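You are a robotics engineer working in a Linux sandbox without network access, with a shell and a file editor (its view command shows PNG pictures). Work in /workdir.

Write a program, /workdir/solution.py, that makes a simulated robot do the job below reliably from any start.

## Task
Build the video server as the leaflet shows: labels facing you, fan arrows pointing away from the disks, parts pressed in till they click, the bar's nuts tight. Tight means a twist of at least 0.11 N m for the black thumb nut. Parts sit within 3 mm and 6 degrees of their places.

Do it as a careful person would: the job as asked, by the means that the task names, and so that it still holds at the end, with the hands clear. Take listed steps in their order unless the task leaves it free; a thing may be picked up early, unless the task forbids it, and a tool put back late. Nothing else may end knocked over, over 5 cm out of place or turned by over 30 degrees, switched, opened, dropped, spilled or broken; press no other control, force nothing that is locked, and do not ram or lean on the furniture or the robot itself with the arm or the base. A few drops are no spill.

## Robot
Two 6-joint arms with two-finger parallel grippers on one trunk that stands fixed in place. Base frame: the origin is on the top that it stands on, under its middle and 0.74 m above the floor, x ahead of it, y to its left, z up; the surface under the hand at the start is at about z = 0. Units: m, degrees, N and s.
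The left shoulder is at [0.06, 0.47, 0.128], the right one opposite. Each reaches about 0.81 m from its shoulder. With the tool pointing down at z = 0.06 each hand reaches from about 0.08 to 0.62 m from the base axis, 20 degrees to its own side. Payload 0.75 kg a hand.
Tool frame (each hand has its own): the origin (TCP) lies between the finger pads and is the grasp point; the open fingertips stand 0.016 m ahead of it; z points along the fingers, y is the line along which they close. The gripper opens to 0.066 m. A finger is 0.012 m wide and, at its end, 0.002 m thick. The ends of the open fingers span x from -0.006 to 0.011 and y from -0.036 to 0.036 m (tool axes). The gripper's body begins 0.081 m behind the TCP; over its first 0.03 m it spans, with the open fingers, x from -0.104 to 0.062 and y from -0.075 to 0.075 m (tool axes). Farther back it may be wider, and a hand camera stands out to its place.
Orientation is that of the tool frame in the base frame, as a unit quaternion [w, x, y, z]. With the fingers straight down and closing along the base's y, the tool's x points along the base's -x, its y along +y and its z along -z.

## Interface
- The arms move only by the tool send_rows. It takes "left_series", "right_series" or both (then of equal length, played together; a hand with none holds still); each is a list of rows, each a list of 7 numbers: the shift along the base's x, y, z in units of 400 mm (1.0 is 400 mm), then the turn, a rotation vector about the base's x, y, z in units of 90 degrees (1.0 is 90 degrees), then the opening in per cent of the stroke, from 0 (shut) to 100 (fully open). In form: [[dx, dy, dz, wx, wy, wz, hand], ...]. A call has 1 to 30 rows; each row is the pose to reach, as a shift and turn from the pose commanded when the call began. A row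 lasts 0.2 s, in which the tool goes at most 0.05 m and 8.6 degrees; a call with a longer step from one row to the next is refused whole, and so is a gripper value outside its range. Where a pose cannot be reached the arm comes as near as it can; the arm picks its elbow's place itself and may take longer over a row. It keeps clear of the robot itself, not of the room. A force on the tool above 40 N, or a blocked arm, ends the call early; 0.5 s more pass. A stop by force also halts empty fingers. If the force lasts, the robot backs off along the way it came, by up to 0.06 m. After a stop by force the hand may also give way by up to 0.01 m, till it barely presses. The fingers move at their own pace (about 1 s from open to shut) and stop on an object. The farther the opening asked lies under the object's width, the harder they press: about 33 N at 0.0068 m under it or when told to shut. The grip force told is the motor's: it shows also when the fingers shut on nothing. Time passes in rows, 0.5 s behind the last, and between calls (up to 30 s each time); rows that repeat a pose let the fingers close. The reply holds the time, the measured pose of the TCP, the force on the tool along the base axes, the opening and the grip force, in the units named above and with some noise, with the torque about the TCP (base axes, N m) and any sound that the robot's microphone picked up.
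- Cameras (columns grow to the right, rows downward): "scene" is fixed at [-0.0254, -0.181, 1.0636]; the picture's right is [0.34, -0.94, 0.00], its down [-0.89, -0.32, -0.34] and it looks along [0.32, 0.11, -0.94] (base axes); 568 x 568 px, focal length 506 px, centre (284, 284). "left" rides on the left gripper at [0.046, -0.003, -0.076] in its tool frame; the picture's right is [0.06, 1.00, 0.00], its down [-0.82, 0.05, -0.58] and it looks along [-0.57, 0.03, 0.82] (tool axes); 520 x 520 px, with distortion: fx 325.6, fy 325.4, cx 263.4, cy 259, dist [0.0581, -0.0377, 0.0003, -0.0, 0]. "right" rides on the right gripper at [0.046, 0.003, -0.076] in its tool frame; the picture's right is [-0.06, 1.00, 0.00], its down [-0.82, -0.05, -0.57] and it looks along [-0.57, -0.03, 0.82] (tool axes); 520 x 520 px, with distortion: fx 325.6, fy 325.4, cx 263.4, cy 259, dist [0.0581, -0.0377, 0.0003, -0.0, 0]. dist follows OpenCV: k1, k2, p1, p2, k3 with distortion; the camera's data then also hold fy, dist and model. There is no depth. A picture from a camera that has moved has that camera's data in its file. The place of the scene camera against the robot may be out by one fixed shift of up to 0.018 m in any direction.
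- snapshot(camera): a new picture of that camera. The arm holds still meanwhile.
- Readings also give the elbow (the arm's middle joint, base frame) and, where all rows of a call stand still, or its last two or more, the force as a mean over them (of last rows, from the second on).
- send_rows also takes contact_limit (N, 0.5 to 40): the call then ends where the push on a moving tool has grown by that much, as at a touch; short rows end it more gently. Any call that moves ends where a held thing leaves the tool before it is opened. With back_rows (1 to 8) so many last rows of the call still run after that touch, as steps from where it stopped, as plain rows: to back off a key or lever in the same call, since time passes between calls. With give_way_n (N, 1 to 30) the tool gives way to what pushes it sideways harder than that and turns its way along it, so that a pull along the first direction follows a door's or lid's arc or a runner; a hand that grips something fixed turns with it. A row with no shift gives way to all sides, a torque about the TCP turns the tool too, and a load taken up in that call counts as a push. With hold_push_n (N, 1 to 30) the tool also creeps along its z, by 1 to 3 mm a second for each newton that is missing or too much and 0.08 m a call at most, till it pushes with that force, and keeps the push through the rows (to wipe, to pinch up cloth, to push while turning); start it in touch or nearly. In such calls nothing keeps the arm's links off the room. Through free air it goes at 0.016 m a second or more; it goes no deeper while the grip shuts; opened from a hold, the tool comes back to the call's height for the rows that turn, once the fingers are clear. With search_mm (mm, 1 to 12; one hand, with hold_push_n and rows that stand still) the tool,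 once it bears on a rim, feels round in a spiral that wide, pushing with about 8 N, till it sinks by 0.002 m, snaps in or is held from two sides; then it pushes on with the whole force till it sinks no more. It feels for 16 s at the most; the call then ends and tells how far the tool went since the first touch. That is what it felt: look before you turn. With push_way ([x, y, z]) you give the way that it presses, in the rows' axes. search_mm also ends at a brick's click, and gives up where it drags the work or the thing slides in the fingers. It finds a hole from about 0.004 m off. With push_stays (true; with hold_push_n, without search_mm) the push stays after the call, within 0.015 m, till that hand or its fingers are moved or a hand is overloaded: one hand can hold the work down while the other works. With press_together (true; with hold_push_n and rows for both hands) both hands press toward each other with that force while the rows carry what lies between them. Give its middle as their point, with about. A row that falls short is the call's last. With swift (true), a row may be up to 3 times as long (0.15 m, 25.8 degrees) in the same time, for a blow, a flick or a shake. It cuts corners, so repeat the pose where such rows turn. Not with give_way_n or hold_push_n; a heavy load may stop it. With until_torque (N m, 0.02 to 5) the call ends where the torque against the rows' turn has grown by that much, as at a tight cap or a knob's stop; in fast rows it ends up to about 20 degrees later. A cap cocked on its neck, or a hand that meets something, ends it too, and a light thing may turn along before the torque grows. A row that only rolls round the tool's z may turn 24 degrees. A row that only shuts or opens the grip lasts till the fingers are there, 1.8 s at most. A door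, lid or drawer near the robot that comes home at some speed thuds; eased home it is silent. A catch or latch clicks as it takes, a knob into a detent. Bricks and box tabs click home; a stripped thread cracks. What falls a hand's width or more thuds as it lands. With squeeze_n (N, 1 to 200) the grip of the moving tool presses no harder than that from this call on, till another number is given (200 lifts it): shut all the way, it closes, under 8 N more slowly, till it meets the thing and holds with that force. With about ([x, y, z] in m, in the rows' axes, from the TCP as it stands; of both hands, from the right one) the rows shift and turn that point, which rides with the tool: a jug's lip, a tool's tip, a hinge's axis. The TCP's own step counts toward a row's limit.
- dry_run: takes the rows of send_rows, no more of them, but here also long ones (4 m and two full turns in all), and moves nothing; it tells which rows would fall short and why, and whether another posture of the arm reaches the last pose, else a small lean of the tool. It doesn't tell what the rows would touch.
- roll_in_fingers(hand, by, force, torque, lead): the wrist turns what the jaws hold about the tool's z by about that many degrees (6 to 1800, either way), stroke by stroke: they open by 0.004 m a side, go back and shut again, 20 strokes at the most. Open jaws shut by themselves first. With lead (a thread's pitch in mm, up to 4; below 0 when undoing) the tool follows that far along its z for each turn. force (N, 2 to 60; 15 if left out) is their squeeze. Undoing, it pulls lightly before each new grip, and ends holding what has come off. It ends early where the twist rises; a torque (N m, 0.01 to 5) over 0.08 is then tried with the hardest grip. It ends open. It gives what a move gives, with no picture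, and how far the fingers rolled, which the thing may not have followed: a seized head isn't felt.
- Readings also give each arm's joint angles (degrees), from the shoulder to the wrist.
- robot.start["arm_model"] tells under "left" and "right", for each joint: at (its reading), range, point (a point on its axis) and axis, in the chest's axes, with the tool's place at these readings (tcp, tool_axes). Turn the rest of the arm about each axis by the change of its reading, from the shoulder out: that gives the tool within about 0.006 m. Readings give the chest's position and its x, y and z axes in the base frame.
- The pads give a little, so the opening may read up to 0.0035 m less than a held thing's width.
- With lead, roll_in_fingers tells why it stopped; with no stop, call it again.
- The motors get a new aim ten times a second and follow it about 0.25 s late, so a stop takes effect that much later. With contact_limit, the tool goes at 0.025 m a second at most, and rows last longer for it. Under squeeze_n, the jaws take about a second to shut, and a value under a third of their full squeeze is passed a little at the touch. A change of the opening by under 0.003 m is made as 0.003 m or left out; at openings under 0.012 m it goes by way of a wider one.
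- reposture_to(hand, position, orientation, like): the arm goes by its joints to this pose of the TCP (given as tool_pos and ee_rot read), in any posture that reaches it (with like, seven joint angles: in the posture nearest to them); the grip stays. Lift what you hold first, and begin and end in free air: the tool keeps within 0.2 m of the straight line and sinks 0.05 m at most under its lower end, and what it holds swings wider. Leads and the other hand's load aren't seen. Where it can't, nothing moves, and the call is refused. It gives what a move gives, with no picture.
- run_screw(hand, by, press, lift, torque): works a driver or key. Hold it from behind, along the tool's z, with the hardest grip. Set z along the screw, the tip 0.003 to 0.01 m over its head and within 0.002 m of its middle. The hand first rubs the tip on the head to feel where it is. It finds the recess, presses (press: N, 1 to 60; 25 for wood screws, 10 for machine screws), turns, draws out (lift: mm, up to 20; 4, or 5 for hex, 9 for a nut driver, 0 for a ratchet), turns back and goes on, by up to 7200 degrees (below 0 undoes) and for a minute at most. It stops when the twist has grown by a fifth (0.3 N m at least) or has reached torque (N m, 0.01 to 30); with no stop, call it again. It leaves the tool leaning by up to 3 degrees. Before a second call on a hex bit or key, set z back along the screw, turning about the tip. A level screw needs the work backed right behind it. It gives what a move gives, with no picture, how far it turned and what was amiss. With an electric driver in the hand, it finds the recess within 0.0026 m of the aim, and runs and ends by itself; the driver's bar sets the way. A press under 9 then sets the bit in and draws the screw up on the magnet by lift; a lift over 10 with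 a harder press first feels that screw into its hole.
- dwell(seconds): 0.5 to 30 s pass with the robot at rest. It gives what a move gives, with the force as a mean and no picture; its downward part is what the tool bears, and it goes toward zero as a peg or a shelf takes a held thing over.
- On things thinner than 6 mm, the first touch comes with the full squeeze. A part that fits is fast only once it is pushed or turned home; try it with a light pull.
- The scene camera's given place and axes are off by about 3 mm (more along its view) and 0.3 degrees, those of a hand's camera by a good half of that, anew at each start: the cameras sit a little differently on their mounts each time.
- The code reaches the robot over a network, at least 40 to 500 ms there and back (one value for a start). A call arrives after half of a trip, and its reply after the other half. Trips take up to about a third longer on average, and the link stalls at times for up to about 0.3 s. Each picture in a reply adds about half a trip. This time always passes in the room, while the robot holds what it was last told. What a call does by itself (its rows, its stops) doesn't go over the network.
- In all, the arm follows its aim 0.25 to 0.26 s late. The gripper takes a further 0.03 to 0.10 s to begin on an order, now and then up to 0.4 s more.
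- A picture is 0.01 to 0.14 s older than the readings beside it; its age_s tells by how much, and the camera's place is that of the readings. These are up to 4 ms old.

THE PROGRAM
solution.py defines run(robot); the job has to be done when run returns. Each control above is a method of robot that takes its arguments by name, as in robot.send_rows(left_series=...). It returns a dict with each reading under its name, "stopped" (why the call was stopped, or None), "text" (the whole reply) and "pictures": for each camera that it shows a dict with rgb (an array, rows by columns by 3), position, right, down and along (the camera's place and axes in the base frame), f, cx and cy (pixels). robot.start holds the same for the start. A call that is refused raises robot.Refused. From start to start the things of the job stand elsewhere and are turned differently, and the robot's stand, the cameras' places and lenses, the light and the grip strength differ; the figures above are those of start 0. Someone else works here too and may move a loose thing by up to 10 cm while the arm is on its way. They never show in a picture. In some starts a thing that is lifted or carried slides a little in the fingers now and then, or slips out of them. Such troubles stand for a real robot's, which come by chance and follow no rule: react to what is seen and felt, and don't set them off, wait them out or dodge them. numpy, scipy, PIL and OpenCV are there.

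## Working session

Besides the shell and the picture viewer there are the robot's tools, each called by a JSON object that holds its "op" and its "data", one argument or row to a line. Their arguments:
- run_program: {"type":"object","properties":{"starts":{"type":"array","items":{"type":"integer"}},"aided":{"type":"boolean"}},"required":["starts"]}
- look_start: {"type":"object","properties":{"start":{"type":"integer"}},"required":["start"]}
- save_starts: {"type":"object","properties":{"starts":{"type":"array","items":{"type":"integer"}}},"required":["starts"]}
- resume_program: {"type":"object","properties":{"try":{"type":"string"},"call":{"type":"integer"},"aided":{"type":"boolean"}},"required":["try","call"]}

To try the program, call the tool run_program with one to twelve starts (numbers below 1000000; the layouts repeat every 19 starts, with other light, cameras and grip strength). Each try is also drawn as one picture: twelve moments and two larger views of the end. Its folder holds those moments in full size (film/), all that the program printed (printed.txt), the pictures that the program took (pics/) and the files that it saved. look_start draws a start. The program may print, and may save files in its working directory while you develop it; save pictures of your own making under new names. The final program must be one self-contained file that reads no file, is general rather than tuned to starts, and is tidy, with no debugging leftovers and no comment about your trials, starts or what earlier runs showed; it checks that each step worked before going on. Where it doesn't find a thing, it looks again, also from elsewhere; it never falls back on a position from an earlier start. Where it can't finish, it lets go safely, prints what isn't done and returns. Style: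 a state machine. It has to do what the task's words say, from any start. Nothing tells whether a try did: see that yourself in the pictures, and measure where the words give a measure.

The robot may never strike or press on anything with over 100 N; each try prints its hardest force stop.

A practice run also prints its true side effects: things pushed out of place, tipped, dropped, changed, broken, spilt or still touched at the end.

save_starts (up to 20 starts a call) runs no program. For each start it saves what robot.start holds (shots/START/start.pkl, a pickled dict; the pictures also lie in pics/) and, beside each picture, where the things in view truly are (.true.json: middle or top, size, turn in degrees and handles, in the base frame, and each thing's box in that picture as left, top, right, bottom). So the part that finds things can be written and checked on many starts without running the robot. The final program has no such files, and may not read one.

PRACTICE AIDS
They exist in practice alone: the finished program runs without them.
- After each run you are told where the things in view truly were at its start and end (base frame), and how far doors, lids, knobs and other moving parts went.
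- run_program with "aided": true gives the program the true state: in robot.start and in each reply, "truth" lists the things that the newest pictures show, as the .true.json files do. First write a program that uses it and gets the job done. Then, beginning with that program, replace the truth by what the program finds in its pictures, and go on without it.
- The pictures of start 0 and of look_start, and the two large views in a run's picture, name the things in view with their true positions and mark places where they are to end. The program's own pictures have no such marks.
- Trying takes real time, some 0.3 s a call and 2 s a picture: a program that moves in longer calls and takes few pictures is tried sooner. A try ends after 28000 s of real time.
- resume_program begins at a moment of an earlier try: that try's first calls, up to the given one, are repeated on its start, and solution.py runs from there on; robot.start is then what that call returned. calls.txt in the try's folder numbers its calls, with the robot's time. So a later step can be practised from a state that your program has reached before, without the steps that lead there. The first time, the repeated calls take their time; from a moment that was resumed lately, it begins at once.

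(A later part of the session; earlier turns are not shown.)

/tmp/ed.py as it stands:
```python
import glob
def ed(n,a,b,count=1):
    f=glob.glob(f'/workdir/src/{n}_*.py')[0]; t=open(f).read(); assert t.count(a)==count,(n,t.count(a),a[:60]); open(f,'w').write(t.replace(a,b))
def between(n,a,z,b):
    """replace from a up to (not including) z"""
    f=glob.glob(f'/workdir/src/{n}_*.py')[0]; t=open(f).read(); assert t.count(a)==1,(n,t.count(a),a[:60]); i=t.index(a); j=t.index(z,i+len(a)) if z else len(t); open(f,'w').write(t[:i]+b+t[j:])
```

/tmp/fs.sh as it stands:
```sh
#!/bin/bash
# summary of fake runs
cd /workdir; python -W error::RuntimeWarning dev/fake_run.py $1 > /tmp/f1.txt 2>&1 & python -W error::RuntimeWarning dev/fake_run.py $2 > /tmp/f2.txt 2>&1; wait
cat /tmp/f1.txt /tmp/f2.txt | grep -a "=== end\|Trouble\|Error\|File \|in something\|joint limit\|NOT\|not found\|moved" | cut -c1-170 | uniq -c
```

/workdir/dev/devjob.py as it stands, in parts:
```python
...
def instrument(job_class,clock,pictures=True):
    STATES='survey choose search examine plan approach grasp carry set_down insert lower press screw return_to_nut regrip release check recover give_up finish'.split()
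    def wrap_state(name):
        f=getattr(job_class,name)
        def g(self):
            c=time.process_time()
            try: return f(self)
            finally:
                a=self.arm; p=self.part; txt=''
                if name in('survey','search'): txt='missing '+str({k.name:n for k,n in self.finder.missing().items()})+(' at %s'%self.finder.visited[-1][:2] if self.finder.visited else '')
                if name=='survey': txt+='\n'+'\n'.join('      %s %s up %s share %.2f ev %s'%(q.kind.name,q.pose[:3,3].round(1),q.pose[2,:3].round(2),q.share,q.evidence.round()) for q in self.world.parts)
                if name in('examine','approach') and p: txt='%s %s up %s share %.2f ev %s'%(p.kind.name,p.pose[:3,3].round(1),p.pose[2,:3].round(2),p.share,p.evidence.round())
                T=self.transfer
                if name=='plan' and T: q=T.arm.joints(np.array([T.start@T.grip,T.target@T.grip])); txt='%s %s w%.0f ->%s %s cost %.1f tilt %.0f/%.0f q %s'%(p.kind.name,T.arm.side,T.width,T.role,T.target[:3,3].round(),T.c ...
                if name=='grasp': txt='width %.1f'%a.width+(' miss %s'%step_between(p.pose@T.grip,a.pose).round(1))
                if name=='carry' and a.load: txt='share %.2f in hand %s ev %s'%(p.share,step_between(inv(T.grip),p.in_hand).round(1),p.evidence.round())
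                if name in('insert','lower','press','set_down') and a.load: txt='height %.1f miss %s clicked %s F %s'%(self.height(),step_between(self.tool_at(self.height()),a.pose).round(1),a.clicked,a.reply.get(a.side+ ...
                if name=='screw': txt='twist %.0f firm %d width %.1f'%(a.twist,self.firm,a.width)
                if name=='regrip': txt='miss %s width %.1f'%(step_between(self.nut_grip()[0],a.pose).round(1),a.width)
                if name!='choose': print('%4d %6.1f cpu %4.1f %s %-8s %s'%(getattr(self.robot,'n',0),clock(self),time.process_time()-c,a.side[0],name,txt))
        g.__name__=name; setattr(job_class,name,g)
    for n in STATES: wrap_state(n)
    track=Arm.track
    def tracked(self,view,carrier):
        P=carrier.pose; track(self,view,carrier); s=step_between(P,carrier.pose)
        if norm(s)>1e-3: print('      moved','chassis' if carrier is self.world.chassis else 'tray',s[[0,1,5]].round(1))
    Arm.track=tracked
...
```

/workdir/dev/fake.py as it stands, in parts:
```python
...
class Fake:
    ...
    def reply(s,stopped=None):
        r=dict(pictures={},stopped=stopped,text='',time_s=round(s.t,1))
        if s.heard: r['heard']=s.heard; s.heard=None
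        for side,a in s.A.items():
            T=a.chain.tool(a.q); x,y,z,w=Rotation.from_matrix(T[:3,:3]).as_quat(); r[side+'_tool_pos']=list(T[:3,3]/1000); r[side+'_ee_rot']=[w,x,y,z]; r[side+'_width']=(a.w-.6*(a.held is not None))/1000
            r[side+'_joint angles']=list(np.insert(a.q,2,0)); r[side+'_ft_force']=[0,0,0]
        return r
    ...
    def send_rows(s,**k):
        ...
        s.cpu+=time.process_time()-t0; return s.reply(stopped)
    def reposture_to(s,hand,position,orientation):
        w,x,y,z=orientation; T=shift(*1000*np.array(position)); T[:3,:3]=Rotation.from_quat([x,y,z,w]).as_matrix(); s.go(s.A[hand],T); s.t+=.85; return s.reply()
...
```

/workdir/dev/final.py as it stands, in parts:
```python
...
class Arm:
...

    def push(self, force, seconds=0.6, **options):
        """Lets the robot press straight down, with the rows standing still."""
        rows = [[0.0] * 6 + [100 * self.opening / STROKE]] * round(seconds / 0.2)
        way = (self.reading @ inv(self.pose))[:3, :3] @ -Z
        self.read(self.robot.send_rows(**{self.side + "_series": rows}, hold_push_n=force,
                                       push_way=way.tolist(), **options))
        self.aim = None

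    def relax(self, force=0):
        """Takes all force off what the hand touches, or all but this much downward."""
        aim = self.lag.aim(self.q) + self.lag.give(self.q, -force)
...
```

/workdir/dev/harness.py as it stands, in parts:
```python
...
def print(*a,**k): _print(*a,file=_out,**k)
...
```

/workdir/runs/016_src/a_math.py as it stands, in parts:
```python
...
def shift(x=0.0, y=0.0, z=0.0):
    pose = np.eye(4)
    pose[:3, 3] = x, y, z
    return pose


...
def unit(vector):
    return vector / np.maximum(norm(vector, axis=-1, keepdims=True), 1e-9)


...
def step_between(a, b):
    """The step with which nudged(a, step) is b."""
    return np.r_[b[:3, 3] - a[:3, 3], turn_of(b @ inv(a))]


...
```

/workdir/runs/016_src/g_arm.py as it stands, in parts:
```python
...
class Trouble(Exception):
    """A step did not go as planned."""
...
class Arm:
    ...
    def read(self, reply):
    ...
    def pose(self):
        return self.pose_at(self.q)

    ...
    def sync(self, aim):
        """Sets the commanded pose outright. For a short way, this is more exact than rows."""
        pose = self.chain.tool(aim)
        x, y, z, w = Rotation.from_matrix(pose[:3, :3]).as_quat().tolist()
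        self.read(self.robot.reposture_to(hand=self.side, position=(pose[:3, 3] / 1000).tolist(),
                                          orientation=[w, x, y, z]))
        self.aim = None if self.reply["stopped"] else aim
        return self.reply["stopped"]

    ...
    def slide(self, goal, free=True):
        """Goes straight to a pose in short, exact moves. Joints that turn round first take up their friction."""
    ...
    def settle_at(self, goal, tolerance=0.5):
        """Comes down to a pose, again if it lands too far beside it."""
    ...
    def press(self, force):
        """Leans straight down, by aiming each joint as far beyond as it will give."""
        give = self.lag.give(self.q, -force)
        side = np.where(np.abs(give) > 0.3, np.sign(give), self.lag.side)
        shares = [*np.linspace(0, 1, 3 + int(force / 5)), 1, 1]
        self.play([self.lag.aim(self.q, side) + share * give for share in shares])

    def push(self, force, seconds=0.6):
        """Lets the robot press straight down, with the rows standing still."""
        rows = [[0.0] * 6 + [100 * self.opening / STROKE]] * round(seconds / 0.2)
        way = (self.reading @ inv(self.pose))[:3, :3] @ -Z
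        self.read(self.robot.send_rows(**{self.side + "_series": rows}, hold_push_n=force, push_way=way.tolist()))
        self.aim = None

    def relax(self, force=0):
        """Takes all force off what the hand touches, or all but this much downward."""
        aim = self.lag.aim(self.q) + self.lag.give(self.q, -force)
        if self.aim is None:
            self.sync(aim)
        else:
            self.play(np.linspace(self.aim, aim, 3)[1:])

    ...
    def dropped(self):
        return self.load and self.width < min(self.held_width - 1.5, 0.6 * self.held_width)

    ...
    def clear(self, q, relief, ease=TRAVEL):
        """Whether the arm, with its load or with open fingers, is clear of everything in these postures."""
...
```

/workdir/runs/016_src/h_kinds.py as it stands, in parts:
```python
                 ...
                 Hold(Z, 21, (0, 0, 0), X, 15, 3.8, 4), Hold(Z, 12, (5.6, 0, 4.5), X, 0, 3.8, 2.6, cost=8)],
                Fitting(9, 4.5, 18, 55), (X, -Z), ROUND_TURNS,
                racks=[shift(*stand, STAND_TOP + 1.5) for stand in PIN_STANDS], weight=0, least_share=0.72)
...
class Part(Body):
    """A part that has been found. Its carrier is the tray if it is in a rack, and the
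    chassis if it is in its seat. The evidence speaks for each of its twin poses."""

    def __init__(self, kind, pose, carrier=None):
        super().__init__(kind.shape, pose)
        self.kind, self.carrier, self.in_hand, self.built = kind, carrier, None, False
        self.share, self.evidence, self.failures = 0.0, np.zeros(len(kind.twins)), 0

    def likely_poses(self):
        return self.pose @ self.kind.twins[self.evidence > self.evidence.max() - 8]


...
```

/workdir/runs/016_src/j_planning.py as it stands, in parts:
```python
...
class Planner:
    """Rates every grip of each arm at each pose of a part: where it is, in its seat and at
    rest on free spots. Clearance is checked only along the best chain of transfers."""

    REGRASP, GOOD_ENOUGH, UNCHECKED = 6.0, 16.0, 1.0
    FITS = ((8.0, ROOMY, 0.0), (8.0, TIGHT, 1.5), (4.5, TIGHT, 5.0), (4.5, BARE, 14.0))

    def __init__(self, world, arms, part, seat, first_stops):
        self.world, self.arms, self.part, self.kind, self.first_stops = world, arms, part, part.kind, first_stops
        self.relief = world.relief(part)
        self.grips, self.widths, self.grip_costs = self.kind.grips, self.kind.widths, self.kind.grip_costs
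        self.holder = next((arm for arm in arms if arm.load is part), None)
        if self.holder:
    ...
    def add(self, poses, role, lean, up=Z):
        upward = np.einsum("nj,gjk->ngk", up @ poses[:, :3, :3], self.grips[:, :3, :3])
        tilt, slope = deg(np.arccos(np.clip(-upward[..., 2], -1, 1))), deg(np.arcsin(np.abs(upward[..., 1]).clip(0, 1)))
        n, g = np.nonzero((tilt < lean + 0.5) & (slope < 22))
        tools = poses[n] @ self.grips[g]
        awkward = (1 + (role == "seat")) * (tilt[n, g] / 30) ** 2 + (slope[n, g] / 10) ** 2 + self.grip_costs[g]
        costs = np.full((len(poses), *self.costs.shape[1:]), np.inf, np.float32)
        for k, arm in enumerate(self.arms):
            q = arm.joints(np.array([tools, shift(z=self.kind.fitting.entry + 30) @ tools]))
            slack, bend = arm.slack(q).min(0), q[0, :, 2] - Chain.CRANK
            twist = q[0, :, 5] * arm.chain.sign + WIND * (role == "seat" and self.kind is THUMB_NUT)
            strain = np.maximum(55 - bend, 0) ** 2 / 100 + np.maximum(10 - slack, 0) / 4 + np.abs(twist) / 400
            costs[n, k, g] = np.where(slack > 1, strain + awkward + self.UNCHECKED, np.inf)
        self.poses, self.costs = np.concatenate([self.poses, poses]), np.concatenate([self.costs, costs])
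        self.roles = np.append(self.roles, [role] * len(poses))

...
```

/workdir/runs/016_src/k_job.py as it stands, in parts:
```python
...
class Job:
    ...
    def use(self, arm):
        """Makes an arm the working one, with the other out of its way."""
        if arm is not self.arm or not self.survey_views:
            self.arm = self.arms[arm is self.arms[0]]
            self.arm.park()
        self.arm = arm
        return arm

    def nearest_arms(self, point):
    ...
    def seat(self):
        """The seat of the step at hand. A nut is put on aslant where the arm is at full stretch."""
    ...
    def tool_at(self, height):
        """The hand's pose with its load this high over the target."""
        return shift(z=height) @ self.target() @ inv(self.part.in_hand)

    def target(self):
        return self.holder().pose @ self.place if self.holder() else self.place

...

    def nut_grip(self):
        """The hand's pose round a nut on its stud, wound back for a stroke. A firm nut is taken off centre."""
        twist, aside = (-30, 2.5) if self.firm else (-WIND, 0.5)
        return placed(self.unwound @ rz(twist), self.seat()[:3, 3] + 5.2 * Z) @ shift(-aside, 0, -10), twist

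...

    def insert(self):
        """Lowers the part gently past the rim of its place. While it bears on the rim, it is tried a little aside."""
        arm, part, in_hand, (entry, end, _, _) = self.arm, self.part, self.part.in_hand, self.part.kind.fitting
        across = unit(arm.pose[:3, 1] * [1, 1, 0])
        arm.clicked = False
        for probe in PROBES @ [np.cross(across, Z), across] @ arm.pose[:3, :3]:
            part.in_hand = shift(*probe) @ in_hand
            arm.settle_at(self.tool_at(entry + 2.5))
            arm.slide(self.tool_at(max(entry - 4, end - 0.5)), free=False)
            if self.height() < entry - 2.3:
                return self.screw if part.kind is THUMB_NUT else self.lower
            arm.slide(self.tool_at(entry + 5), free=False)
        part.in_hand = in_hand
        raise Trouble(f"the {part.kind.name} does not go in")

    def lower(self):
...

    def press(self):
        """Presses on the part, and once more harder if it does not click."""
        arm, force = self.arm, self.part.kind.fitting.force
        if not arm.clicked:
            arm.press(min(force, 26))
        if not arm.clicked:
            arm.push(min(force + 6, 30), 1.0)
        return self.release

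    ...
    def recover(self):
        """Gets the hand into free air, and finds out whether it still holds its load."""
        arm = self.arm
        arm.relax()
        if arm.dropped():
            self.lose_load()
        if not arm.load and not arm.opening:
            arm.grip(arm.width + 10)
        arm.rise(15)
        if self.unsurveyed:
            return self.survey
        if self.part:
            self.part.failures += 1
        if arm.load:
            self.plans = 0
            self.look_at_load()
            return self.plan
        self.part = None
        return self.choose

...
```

```bash
cd /workdir; cat > /tmp/e3.py <<'E'
exec(open('/tmp/ed.py').read())
ed('g','''                                          orientation=[w, x, y, z]))''','''                                          orientation=[w, x, y, z], like=np.insert(aim, 2, 0).tolist()))''')
between('g','    def push(self, force','    def relax(','''    def push(self, force, seconds=0.6, **options):
        """Lets the robot press straight down, with the rows standing still. Returns why it stopped, if it did."""
        rows = [[0.0] * 6 + [100 * self.opening / STROKE]] * round(seconds / 0.2)
        way = (self.reading @ inv(self.pose))[:3, :3] @ -Z
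        self.read(self.robot.send_rows(**{self.side + "_series": rows}, hold_push_n=force,
                                       push_way=way.tolist(), **options))
        self.aim = None
        return self.reply["stopped"] or ""

''')
ed('h','Fitting(9, 4.5, 18, 55)','Fitting(9, 4, 18, 55)')
ed('h','''    chassis if it is in its seat. The evidence speaks for each of its twin poses."""''','''    chassis if it is in its seat. The evidence speaks for each of its twin poses. The mishaps
    are the arms, and the poses of their hands, with which it has given trouble."""''')
ed('h','''        self.share, self.evidence, self.failures = 0.0, np.zeros(len(kind.twins)), 0
''','''        self.share, self.evidence, self.mishaps = 0.0, np.zeros(len(kind.twins)), []

    @property
    def failures(self):
        return len(self.mishaps)
''')
ed('j','REGRASP, GOOD_ENOUGH, UNCHECKED = 6.0, 16.0, 1.0','REGRASP, MISHAP, GOOD_ENOUGH, UNCHECKED = 6.0, 6.0, 16.0, 1.0')
ed('j','''            costs[n, k, g] = np.where(slack''','''            for hand in (pose for culprit, pose in self.part.mishaps if culprit is arm):
                strain += self.MISHAP * (np.abs(tools - hand) < [0.3, 0.3, 0.3, 60]).all((1, 2))
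            costs[n, k, g] = np.where(slack''')
ed('k','''        arm = self.arm
        arm.relax()
        if arm.dropped():''','''        arm = self.arm
        if self.part:
            self.part.mishaps.append((arm, arm.pose))
        arm.relax()
        if arm.dropped():''')
ed('k','''        if self.part:
            self.part.failures += 1
''','')
ed('k','''    def nut_grip(self):''','''    def descend(self, heights, allowance):
        """Lowers the load step by step. Returns whether it has kept up."""
        for height in heights:
            self.arm.slide(self.tool_at(height), free=False)
            if self.height() > height + allowance:
                return False
        return True

    def probe_rim(self, entry):
        """Lowers the load gently into deep guides. While it bears on their rim, it is tried a little aside."""
        arm, part, in_hand = self.arm, self.part, self.part.in_hand
        across = unit(arm.pose[:3, 1] * [1, 1, 0])
        for probe in PROBES @ [np.cross(across, Z), across] @ arm.pose[:3, :3]:
            part.in_hand = shift(*probe) @ in_hand
            arm.settle_at(self.tool_at(entry + 2.5))
            if self.descend(entry - np.array([1.5, 3.7, 6]), 1.8 + 0.6 * part.failures):
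                return True
            arm.slide(self.tool_at(entry + 5), free=False)
        part.in_hand = in_hand
        return False

    def feel_rim(self, entry, end):
        """Sets the load in a shallow seat. Unless it is clearly in, the robot feels for the way."""
        arm = self.arm
        arm.settle_at(self.tool_at(entry + 2.5))
        if self.descend([end - 2], 3.2) or arm.clicked:
            return True
        found = "sank" in arm.push(8, search_mm=4) or arm.clicked
        if found:
            self.part.in_hand = inv(arm.pose) @ shift(z=self.height()) @ self.target()
        return found

    def nut_grip(self):''')
between('k','    def insert(self):','    def press(self):','''    def insert(self):
        """Takes the part past the rim of its place and down until it rests, which has to be at the right height."""
        arm, part, (entry, end, force, _) = self.arm, self.part, self.part.kind.fitting
        if self.transfer.role == "rack":
            end = force = 0
        arm.clicked, deep = False, entry - end > 8
        if not (self.probe_rim(entry) if deep else self.feel_rim(entry, end)):
            raise Trouble(f"the {part.kind.name} does not go in")
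        if deep:
            self.descend(np.linspace(entry - 6, end - 1.5, 2 + int((entry - end - 4.5) / 10))[1:], 5)
        if not arm.clicked and self.height() > end + 2.3 + 0.7 * part.failures:
            raise Trouble(f"the {part.kind.name} sticks")
        return self.screw if part.kind is THUMB_NUT else self.press if force else self.release

''')
E
python /tmp/e3.py; sed -i 's/def reposture_to(s,hand,position,orientation):/def reposture_to(s,hand,position,orientation,like):/; s/s.t+=.6$/s.t+=.6; stopped="it sank" if "search_mm" in k else stopped/' dev/fake.py; sed -i "s/insert lower press/insert press/" dev/devjob.py; grep -n "failures" src/*.py | cut -c1-140; /tmp/fs.sh "0 1" "3 4"
cat > dev/t_bias.py <<'E'
exec(open('/workdir/dev/t_job.py').read())
_rng=np.random.default_rng(6); _ins=Job.insert; _H=[]
def _insert(self):
    a=_rng.uniform(0,2*np.pi); d=_rng.uniform(*BIAS)*np.array([np.cos(a),np.sin(a),0]); R=self.arm.pose[:3,:3]
    self.part.in_hand=shift(*d@R)@self.part.in_hand; _H.clear(); _H.append(self.part.in_hand)
    if BIAS[1]: print('      bias',d[:2].round(1))
    try: return _ins(self)
    finally: _H.clear()
_insert.__name__='insert'; Job.insert=_insert
_de=Job.descend; _sl=Arm.slide; _R=[]
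def _slide(self,goal,free=True):
    _sl(self,goal,free); _R.append(step_between(goal,self.pose))
Arm.slide=_slide
def _descend(self,heights,allowance):
    b=_R[-1]; _R.clear(); r=_de(self,heights,allowance)
    print('      down %4d off %s from %s to %s lag %s xy %s %s'%(self.robot.n,(self.tool_at(0)@_H[0]-self.target())[:2,3].round(1),b[:3].round(1),np.round(heights,1),np.array(_R)[:,2].round(1),_R[-1][:2].round(1),'ok' if r else 'NO')); return r
Job.descend=_descend
BIAS=(0,0)
E
echo "exec(open('/workdir/dev/t_bias.py').read()); BIAS=(0.8,1.8)" > solution.py; cp -r src runs/017_src
```

```text
src/h_kinds.py:112:    def failures(self):
src/i_finding.py:321:                    if part.carrier is not self.world.chassis or part.failures > 3:
src/k_job.py:102:            if self.descend(entry - np.array([1.5, 3.7, 6]), 1.8 + 0.6 * part.failures):
src/k_job.py:132:        arm.find_load(arm.look(self.holder()), part.failures % 3 == 2)
src/k_job.py:143:        if self.arm.load and part.kind.ups and part.failures % 3 == 2:
src/k_job.py:178:            self.part = min(parts, key=lambda part: (part.carrier is not self.world.chassis, part.failures,
src/k_job.py:181:        doubtful = len(self.part.likely_poses()) > 1 or (self.part.failures and not self.looks)
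src/k_job.py:255:        return self.press if seated and straight and part.kind.fitting.force and part.failures % 2 else self.carry
src/k_job.py:281:        if not arm.clicked and self.height() > end + 2.3 + 0.7 * part.failures:
      1 === end 0 sim 895 cpu 19 rss 360 done 16 setbacks 0
      1 === end 1 sim 856 cpu 17 rss 360 done 16 setbacks 0
      1 === end 3 sim 919 cpu 20 rss 366 done 16 setbacks 0
      1 === end 4 sim 939 cpu 22 rss 366 done 16 setbacks 0
```

{"op": "run_program", "data": {
  "starts": [29,30]
}}

```text
start 29: the program ran to its end; ended at 1141 s after 926 calls; force stops 0; side effects: none; picture: runs/017_start29/film.png
truly, at the start (base frame, m): disk clamp bar middle [0.345, 0.185, 0.02], turned -90.0 degrees; heat sink middle [0.486, -0.164, 0.022], turned -91.0 degrees; red disk drive middle [0.33, 0.285, 0.046], turned -90.0 degrees; yellow disk drive middle [0.42, 0.285, 0.046], turned -90.0 degrees; green disk drive middle [0.285, 0.285, 0.046], turned -90.0 degrees; blue disk drive middle [0.375, 0.285, 0.046], turned -90.0 degrees; black thumb nut middle [0.586, 0.24, 0.006], turned 134.0 degrees; case fan middle [0.28, -0.225, 0.038], turned -90.0 degrees; push pin middle [0.434, -0.344, 0.015], turned -36.0 degrees; black thumb nut middle [0.466, 0.299, 0.014], turned -33.0 degrees; case fan middle [0.257, -0.409, 0.019], turned -90.0 degrees; memory module middle [0.28, -0.325, 0.023], turned -90.0 degrees; memory module middle [0.322, -0.325, 0.023], turned -90.0 degrees; camera power card middle [0.367, -0.33, 0.034], turned -90.0 degrees; video server chassis middle [0.335, -0.017, 0.058], turned -90.0 degrees; video server kit board middle [0.355, -0.02, 0.017], turned -90.0 degrees
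truly, at the end (base frame, m): disk clamp bar middle [0.334, 0.064, 0.096], turned -90.0 degrees; heat sink middle [0.271, -0.11, 0.034], turned -90.0 degrees; red disk drive middle [0.28, 0.064, 0.055], turned -90.0 degrees; yellow disk drive middle [0.316, 0.064, 0.055], turned -90.0 degrees; green disk drive middle [0.352, 0.064, 0.055], turned -90.0 degrees; blue disk drive middle [0.388, 0.065, 0.055], turned -90.0 degrees; black thumb nut middle [0.418, 0.065, 0.105], turned 109.0 degrees; case fan middle [0.376, -0.025, 0.045], turned -90.0 degrees; push pin middle [0.27, -0.074, 0.03], turned 165.0 degrees; black thumb nut middle [0.25, 0.064, 0.105], turned 57.0 degrees; case fan middle [0.292, -0.026, 0.045], turned -90.0 degrees; push pin middle [0.271, -0.146, 0.03], turned 66.0 degrees; memory module middle [0.346, -0.11, 0.033], turned -90.0 degrees; memory module middle [0.318, -0.11, 0.033], turned -90.0 degrees; camera power card middle [0.376, -0.11, 0.045], turned -90.0 degrees; power module middle [0.412, -0.109, 0.04], turned -90.0 degrees
left 0 setbacks 0 cpu 36 rss 346

start 30: the program ran to its end; ended at 1047 s after 792 calls; force stops 0; side effects: none; picture: runs/017_start30/film.png
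truly, at the start (base frame, m): disk clamp bar middle [0.294, 0.185, 0.02], turned -90.0 degrees; heat sink middle [0.414, -0.224, 0.022], turned -90.0 degrees; red disk drive middle [0.279, 0.285, 0.046], turned -90.0 degrees; yellow disk drive middle [0.368, 0.285, 0.046], turned -90.0 degrees; green disk drive middle [0.234, 0.285, 0.046], turned -90.0 degrees; blue disk drive middle [0.324, 0.285, 0.046], turned -90.0 degrees; black thumb nut middle [0.185, 0.329, 0.014], turned -177.0 degrees; case fan middle [0.538, -0.379, 0.013], turned 40.0 degrees; black thumb nut middle [0.414, 0.147, 0.014], turned 93.0 degrees; case fan middle [0.369, -0.476, 0.013], turned 8.0 degrees; push pin middle [0.173, -0.375, 0.015], turned -14.0 degrees; memory module middle [0.23, -0.325, 0.023], turned -90.0 degrees; memory module middle [0.272, -0.325, 0.023], turned -90.0 degrees; camera power card middle [0.317, -0.33, 0.034], turned -90.0 degrees; power module middle [0.077, -0.313, 0.013], turned 143.0 degrees; video server chassis middle [0.284, -0.017, 0.058], turned -90.0 degrees
truly, at the end (base frame, m): disk clamp bar middle [0.283, 0.064, 0.096], turned -90.0 degrees; heat sink middle [0.22, -0.11, 0.034], turned -90.0 degrees; red disk drive middle [0.23, 0.064, 0.055], turned -90.0 degrees; yellow disk drive middle [0.266, 0.064, 0.055], turned -90.0 degrees; green disk drive middle [0.302, 0.064, 0.055], turned -90.0 degrees; blue disk drive middle [0.338, 0.065, 0.055], turned -90.0 degrees; black thumb nut middle [0.368, 0.065, 0.105], turned -78.0 degrees; case fan middle [0.326, -0.025, 0.045], turned -90.0 degrees; push pin middle [0.22, -0.074, 0.03], turned 130.0 degrees; black thumb nut middle [0.2, 0.064, 0.105], turned 133.0 degrees; case fan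 middle [0.242, -0.026, 0.045], turned -90.0 degrees; push pin middle [0.221, -0.146, 0.03], turned 44.0 degrees; memory module middle [0.296, -0.11, 0.033], turned -90.0 degrees; memory module middle [0.269, -0.11, 0.033], turned -90.0 degrees; camera power card middle [0.326, -0.109, 0.044], turned -90.0 degrees; power module middle [0.361, -0.109, 0.04], turned -90.0 degrees
left 0 setbacks 0 cpu 36 rss 364
```

```bash
cd /workdir; for s in 29 30; do grep -a "down \|bias\|insert\|press  \|  !\|is in" runs/017_start$s/out.txt | grep -v "torque" | sed 's/cpu *[0-9.]* //; s/  */ /g; s/clicked/c/; s/F \[.*//' | cut -c1-125 | awk '/ down .*NO/{n++; if(n>3) next} /bias/{n=0} {print}' | head -$((s==29?130:0)); done
```

```text
 bias [-1.1 -0.3]
 down 54 off [0. 0.] from [-0.1 -0.3 -0.2] to [-2] lag [1.2] xy [-0.8 0.4] ok
 54 82.2 r insert height -0.8 miss [-0.8 0.4 -0. -0.1 0.2 -0.1] c False 
The heat sink is in.
 74 106.6 r set_down height -0.9 miss [-0.3 -0.3 -0. 0. -0.1 0.3] c False 
 bias [-0.8 0.9]
 down 105 off [0. 0.] from [0.7 0.3 2.3] to [7.5 5.3 3. ] lag [2.] xy [0.6 0.3] NO
 down 110 off [ 1. -0.5] from [0.3 0.3 0.3] to [7.5 5.3 3. ] lag [2.] xy [0.7 0.2] NO
 down 119 off [-1. 0.5] from [0.1 0.1 0.5] to [7.5 5.3 3. ] lag [1.3 0.2 0.1] xy [0.1 0.1] ok
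 down 120 off [-1. 0.5] from [0.1 0.1 0.1] to [-1.5] lag [2.] xy [0.1 0.3] ok
 120 157.5 r insert height 0.4 miss [ 0.1 0.3 0. -0. -0.2 0. ] c False 
 bias [ 1.4 -0.1]
 down 135 off [0. 0.] from [-0.2 -0.4 0.2] to [2] lag [2.7] xy [1.3 0.7] ok
 135 177.3 r insert height 4.7 miss [ 1.3 0.7 0. 0.3 -0.4 0.1] c False 
 ! None | snap | []
 136 179.7 r press height -1.2 miss [ 1.1 0.6 -0. 0.1 -0.3 0.2] c True 
The push pin is in.
 bias [-0.5 -1. ]
 down 169 off [0. 0.] from [0.1 0.3 0.4] to [2] lag [5.5] xy [0.5 1.1] NO
 ! None | snap | []
 170 240.8 r insert height -1.0 miss [0. 0. 0. 0. 0. 0.] c True 
 170 240.8 r press height -1.0 miss [0. 0. 0. 0. 0. 0.] c True 
The push pin is in.
 bias [-0.4 -0.8]
 down 198 off [0. 0.] from [-0. -0.2 -0.2] to [15.6 13.4 11.1] lag [ 0.1 -1.3 0.3] xy [-0.3 -0.6] ok
 down 199 off [0. 0.] from [-0.3 -0.6 0.3] to [4.3] lag [2.1] xy [-0.1 -0.8] ok
 199 275.9 r insert height 6.4 miss [-0.1 -0.8 -0. -0.1 0. 0.1] c False 
 ! None | snap | []
 200 278.1 r press height 0.1 miss [-1. -0.8 -0. -0.5 0.2 0.2] c True 
The memory module is in.
 bias [1.6 0.5]
 down 228 off [0. 0.] from [-0. 0. -0.2] to [15.6 13.4 11.1] lag [0.6 1.7 1.6] xy [1. 0.9] ok
 down 229 off [0. 0.] from [1. 0.9 1.6] to [4.3] lag [5.3] xy [1.2 1.2] NO
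 229 313.1 r insert height 9.6 miss [ 1.2 1.2 -0. 0.1 -0.2 0. ] c False 
Trouble in insert: the memory module sticks
 bias [1.8 0.1]
 down 244 off [0. 0.] from [0.7 0.8 1.4] to [15.6 13.4 11.1] lag [0.1 1.5 1.9] xy [1.4 0.6] ok
 down 245 off [0. 0.] from [1.4 0.6 1.9] to [4.3] lag [4.] xy [1.4 1.5] ok
 245 327.2 r insert height 8.3 miss [ 1.4 1.5 0. 0.2 -0.2 -0. ] c False 
 ! None | snap | []
 247 331.0 r press height -1.9 miss [ 1.7 1.4 -0. -0.3 -0.1 0. ] c True 
The memory module is in.
 bias [ 0.7 -1.4]
 down 273 off [0. 0.] from [-0.3 0.6 -0.5] to [15.6 13.4 11.1] lag [1.6 2.7] xy [0.5 0.4] NO
 down 285 off [0. 1.1] from [0. 0.7 0.3] to [15.6 13.4 11.1] lag [0.7 2.8] xy [-0.3 -0.2] NO
 down 293 off [-0. -1.1] from [-0.5 -0.2 -0.2] to [15.6 13.4 11.1] lag [2.3] xy [0.3 0.8] NO
 down 369 off [ 1.1 -1.1] from [ 0. -0.2 1.3] to [15.6 13.4 11.1] lag [ 0.3 -0. 1.8] xy [ 0.1 -0.5] ok
 370 438.4 r insert height 12.2 miss [ 1.5 0.9 0. 0.5 -0.4 0.2] c False 
Trouble in insert: the camera power card sticks
 bias [1. 0.3]
 down 384 off [0. 0.] from [-0.1 0.3 0.7] to [15.6 13.4 11.1] lag [0.2 0. 0.7] xy [ 0.9 -0.8] ok
 down 385 off [0. 0.] from [ 0.9 -0.8 0.7] to [4.7] lag [3.3] xy [ 0.9 -1.1] ok
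 385 451.8 r insert height 8.0 miss [ 0.9 -1.1 -0. 0.1 -0.3 0.1] c False 
 ! None | snap | []
 386 454.2 r press height 2.5 miss [-0. -0.6 -0. -0.4 -0.2 0.1] c True 
The camera power card is in.
 413 493.8 r set_down height 1.0 miss [-0.5 -0.4 -0. -0.2 -0. 0.2] c False 
 425 514.3 r set_down height 1.1 miss [-0.2 0.2 0. 0.2 0.2 0.2] c False 
 bias [ 0.7 -1. ]
 down 445 off [0. 0.] from [-0. -0. 0.2] to [3.6] lag [3.3] xy [ 0.2 -1.4] NO
 ! stopped in row 3 (right hand): it sank and bears again, or is held from two sides; the com | None | []
 446 543.9 r insert height 4.5 miss [-0. 0. 0. -0. -0. 0.] c False 
 ! None | snap | []
 448 546.9 r press height 0.5 miss [-0.1 -0.3 0. -0. 0.2 0. ] c True 
The power module is in.
 bias [-0.6 -0.7]
 down 473 off [0. 0.] from [0.2 0.1 0.7] to [13.6 11.4 9.1] lag [2.] xy [0.1 0.4] NO
 down 486 off [ 1.1 -0. ] from [ 0.2 -0.1 -0.9] to [13.6 11.4 9.1] lag [-1. -0.8 -1.7] xy [-0.4 -0.6] ok
 down 488 off [ 1.1 -0. ] from [-0.4 -0.6 -1.7] to [-0.6] lag [0.5] xy [-0.4 -0.5] ok
 488 586.9 r insert height -0.1 miss [-0.4 -0.5 -0. -0.3 0.2 0.2] c False 
 ! None | snap | []
 489 589.3 r press height -1.7 miss [-0.4 -0.9 -0. -0.4 0.3 0.2] c True 
The case fan is in.
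 506 616.2 r set_down height 0.9 miss [ 0.3 1. -0. 0.1 0.1 -0.1] c False 
 bias [0.5 1.2]
 down 529 off [0. 0.] from [-0.2 -0.2 0. ] to [13.6 11.4 9.1] lag [0.5 0.1 1.6] xy [0.1 0.2] ok
 down 530 off [0. 0.] from [0.1 0.2 1.6] to [-0.6] lag [1.2] xy [0.4 0.3] ok
 530 644.0 r insert height 0.6 miss [ 0.4 0.3 0. 0.2 -0.3 -0. ] c False 
 ! None | snap | []
 531 646.4 r press height -1.5 miss [ 0.6 1. -0. 0.3 -0.2 0.1] c True 
The case fan is in.
 bias [ 0.1 -1.3]
 down 559 off [0. 0.] from [ 0.2 -0.8 1. ] to [30.8 28.6 26.3] lag [1.3 0.9 0.8] xy [-0.1 -0.3] ok
 down 562 off [0. 0.] from [-0.1 -0.3 0.8] to [17.7 9.2 0.6] lag [1.8 1.8 2. ] xy [ 0.6 -0.7] ok
 562 681.8 l insert height 2.6 miss [ 0.6 -0.7 0. -0.3 0. 0. ] c False 
 ! None | snap | []
 563 684.4 l press height 0.7 miss [ 0.1 -1.5 0. -0.4 0.1 0. ] c True 
The red disk is in.
 bias [1.3 1. ]
 down 581 off [0. 0.] from [0.2 0.1 0.7] to [30.8 28.6 26.3] lag [ 0.1 -1. -1.1] xy [0.7 1. ] ok
 down 584 off [0. 0.] from [ 0.7 1. -1.1] to [17.7 9.2 0.6] lag [-0.6 -0.3 1.2] xy [1.1 1. ] ok
 584 709.1 l insert height 1.8 miss [ 1.1 1. 0. -0.1 -0.1 0.2] c False 
 ! None | snap | []
 585 711.7 l press height 0.6 miss [ 1.5 1. 0. -0.3 -0.1 0.2] c True 
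The yellow disk is in.
 bias [0.8 1. ]
 down 605 off [0. 0.] from [ 0.2 -0. 1. ] to [30.8 28.6 26.3] lag [-0.2 -0.2 0. ] xy [0.3 0.7] ok
 down 608 off [0. 0.] from [0.3 0.7 0. ] to [17.7 9.2 0.6] lag [0.7 0.7 1.7] xy [0.2 0.8] ok
 608 737.0 l insert height 2.3 miss [ 0.2 0.8 0. -0.2 -0.2 0. ] c False 
 ! None | snap | []
 609 739.6 l press height 0.6 miss [ 0.9 0.5 0. -0.3 -0.2 -0. ] c True 
The green disk is in.
 bias [-1. -0.6]
 down 634 off [0. 0.] from [-0.3 0.1 -0.5] to [30.8 28.6 26.3] lag [0.7 0.3 0.3] xy [-1.2 -0.2] ok
 down 637 off [0. 0.] from [-1.2 -0.2 0.3] to [17.7 9.2 0.6] lag [1.1 1.7 2.3] xy [-0.8 -0.3] ok
 637 768.8 l insert height 2.9 miss [-0.8 -0.3 -0. 0. 0.1 -0. ] c False 
 ! None | snap | []
 639 773.0 l press height 0.6 miss [-0.7 -0.8 0. -0.2 0. -0.1] c True 
The blue disk is in.
 bias [-1.5 0.8]
 down 665 off [-0. 0.] from [ 0.1 0.2 -1.6] to [12.6 10.4 8.1] lag [ 0.7 0.4 -0.6] xy [-0.5 0. ] ok
 down 666 off [-0. 0.] from [-0.5 0. -0.6] to [-1.5] lag [1.2] xy [-0.5 0.1] ok
 666 802.0 l insert height -0.3 miss [-0.5 0.1 -0. 0.1 0. 0.1] c False 
The disk clamp bar is in.
 bias [-1.3 0.4]
 down 689 off [0. 0.] from [-0.4 -0.4 0.4] to [2.6] lag [6.] xy [-0.6 -0.4] NO
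 ! stopped in row 3 (left hand): it sank and bears again, or is held from two sides; the comm | None | []
 690 834.4 l insert height 4.9 miss [-0. 0. 0. -0. 0. -0.] c False 
The thumb nut is in.
 805 987.8 l set_down height 1.2 miss [-1. -0.3 -0. 0.1 -0. -0.2] c False 
 bias [ 1.1 -0.2]
 down 827 off [0. 0.] from [ 0.1 -0.2 1. ] to [2.6] lag [3.] xy [ 1.2 -0. ] ok
 827 1013.6 l insert height 5.6 miss [ 1.2 -0. -0. -0.2 -0.2 -0.1] c False 
The thumb nut is in.
```

```bash
cd /workdir; ls; ls src dev runs | head -120; wc -l src/*.py; cat solution.py | head
```

```text
dev
mont.py
pics
runs
shots
solution.py
src
start0
v
dev:
__pycache__
build.py
cal4.py
calmodel.py
cases.py
devjob.py
fake.py
fake_run.py
final.py
find_test.py
fingerfit.py
fiterr.py
gauge.pkl
geo.py
grip.pkl
grip.py
harness.py
kin.py
lag.pkl
lagdata.py
lagfit.py
lib.py
loc.py
models.tmpl
models_fit.tmpl
plan_test.py
poses.pkl
rec.py
refine.py
replay.py
sfm.py
show.py
startposes.pkl
surveys.py
t_bias.py
t_job.py
t_lag.py
t_noise.py
t_noise2.py
t_nut.py
t_phys1.py
t_phys2.py
t_survey.py
views.py

runs:
002_start1
003_start1
004_start1
004_start12
005_start1
005_start12
006_start1
006_start12
006_start2
006_start3
006_start4
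006_start5
007_start0
007_start12
007_start2
007_start3
007_start7
007_start9
008_start0
008_start12
009_start1
009_start10
009_start4
009_start5
009_start6
009_start8
010_start1
010_start12
011_start1
011_start12
011_start9
012_src
012_start0
012_start1
012_start2
012_start3
012_start4
012_start7
013_src
013_start24
013_start25
013_start27
013_start28
014_start27
015_start27
015_start28
016_src
016_start29
016_start30
017_src
017_start29
017_start30

src:
a_math.py
b_solids.py
c_models.py
d_vision.py
e_kinematics.py
f_relief.py
g_arm.py
h_kinds.py
i_finding.py
j_planning.py
k_job.py
    94 src/a_math.py
    95 src/b_solids.py
   191 src/c_models.py
   260 src/d_vision.py
   119 src/e_kinematics.py
    98 src/f_relief.py
   482 src/g_arm.py
   180 src/h_kinds.py
   349 src/i_finding.py
   140 src/j_planning.py
   399 src/k_job.py
  2407 total
exec(open('/workdir/dev/t_bias.py').read()); BIAS=(0.8,1.8)
```

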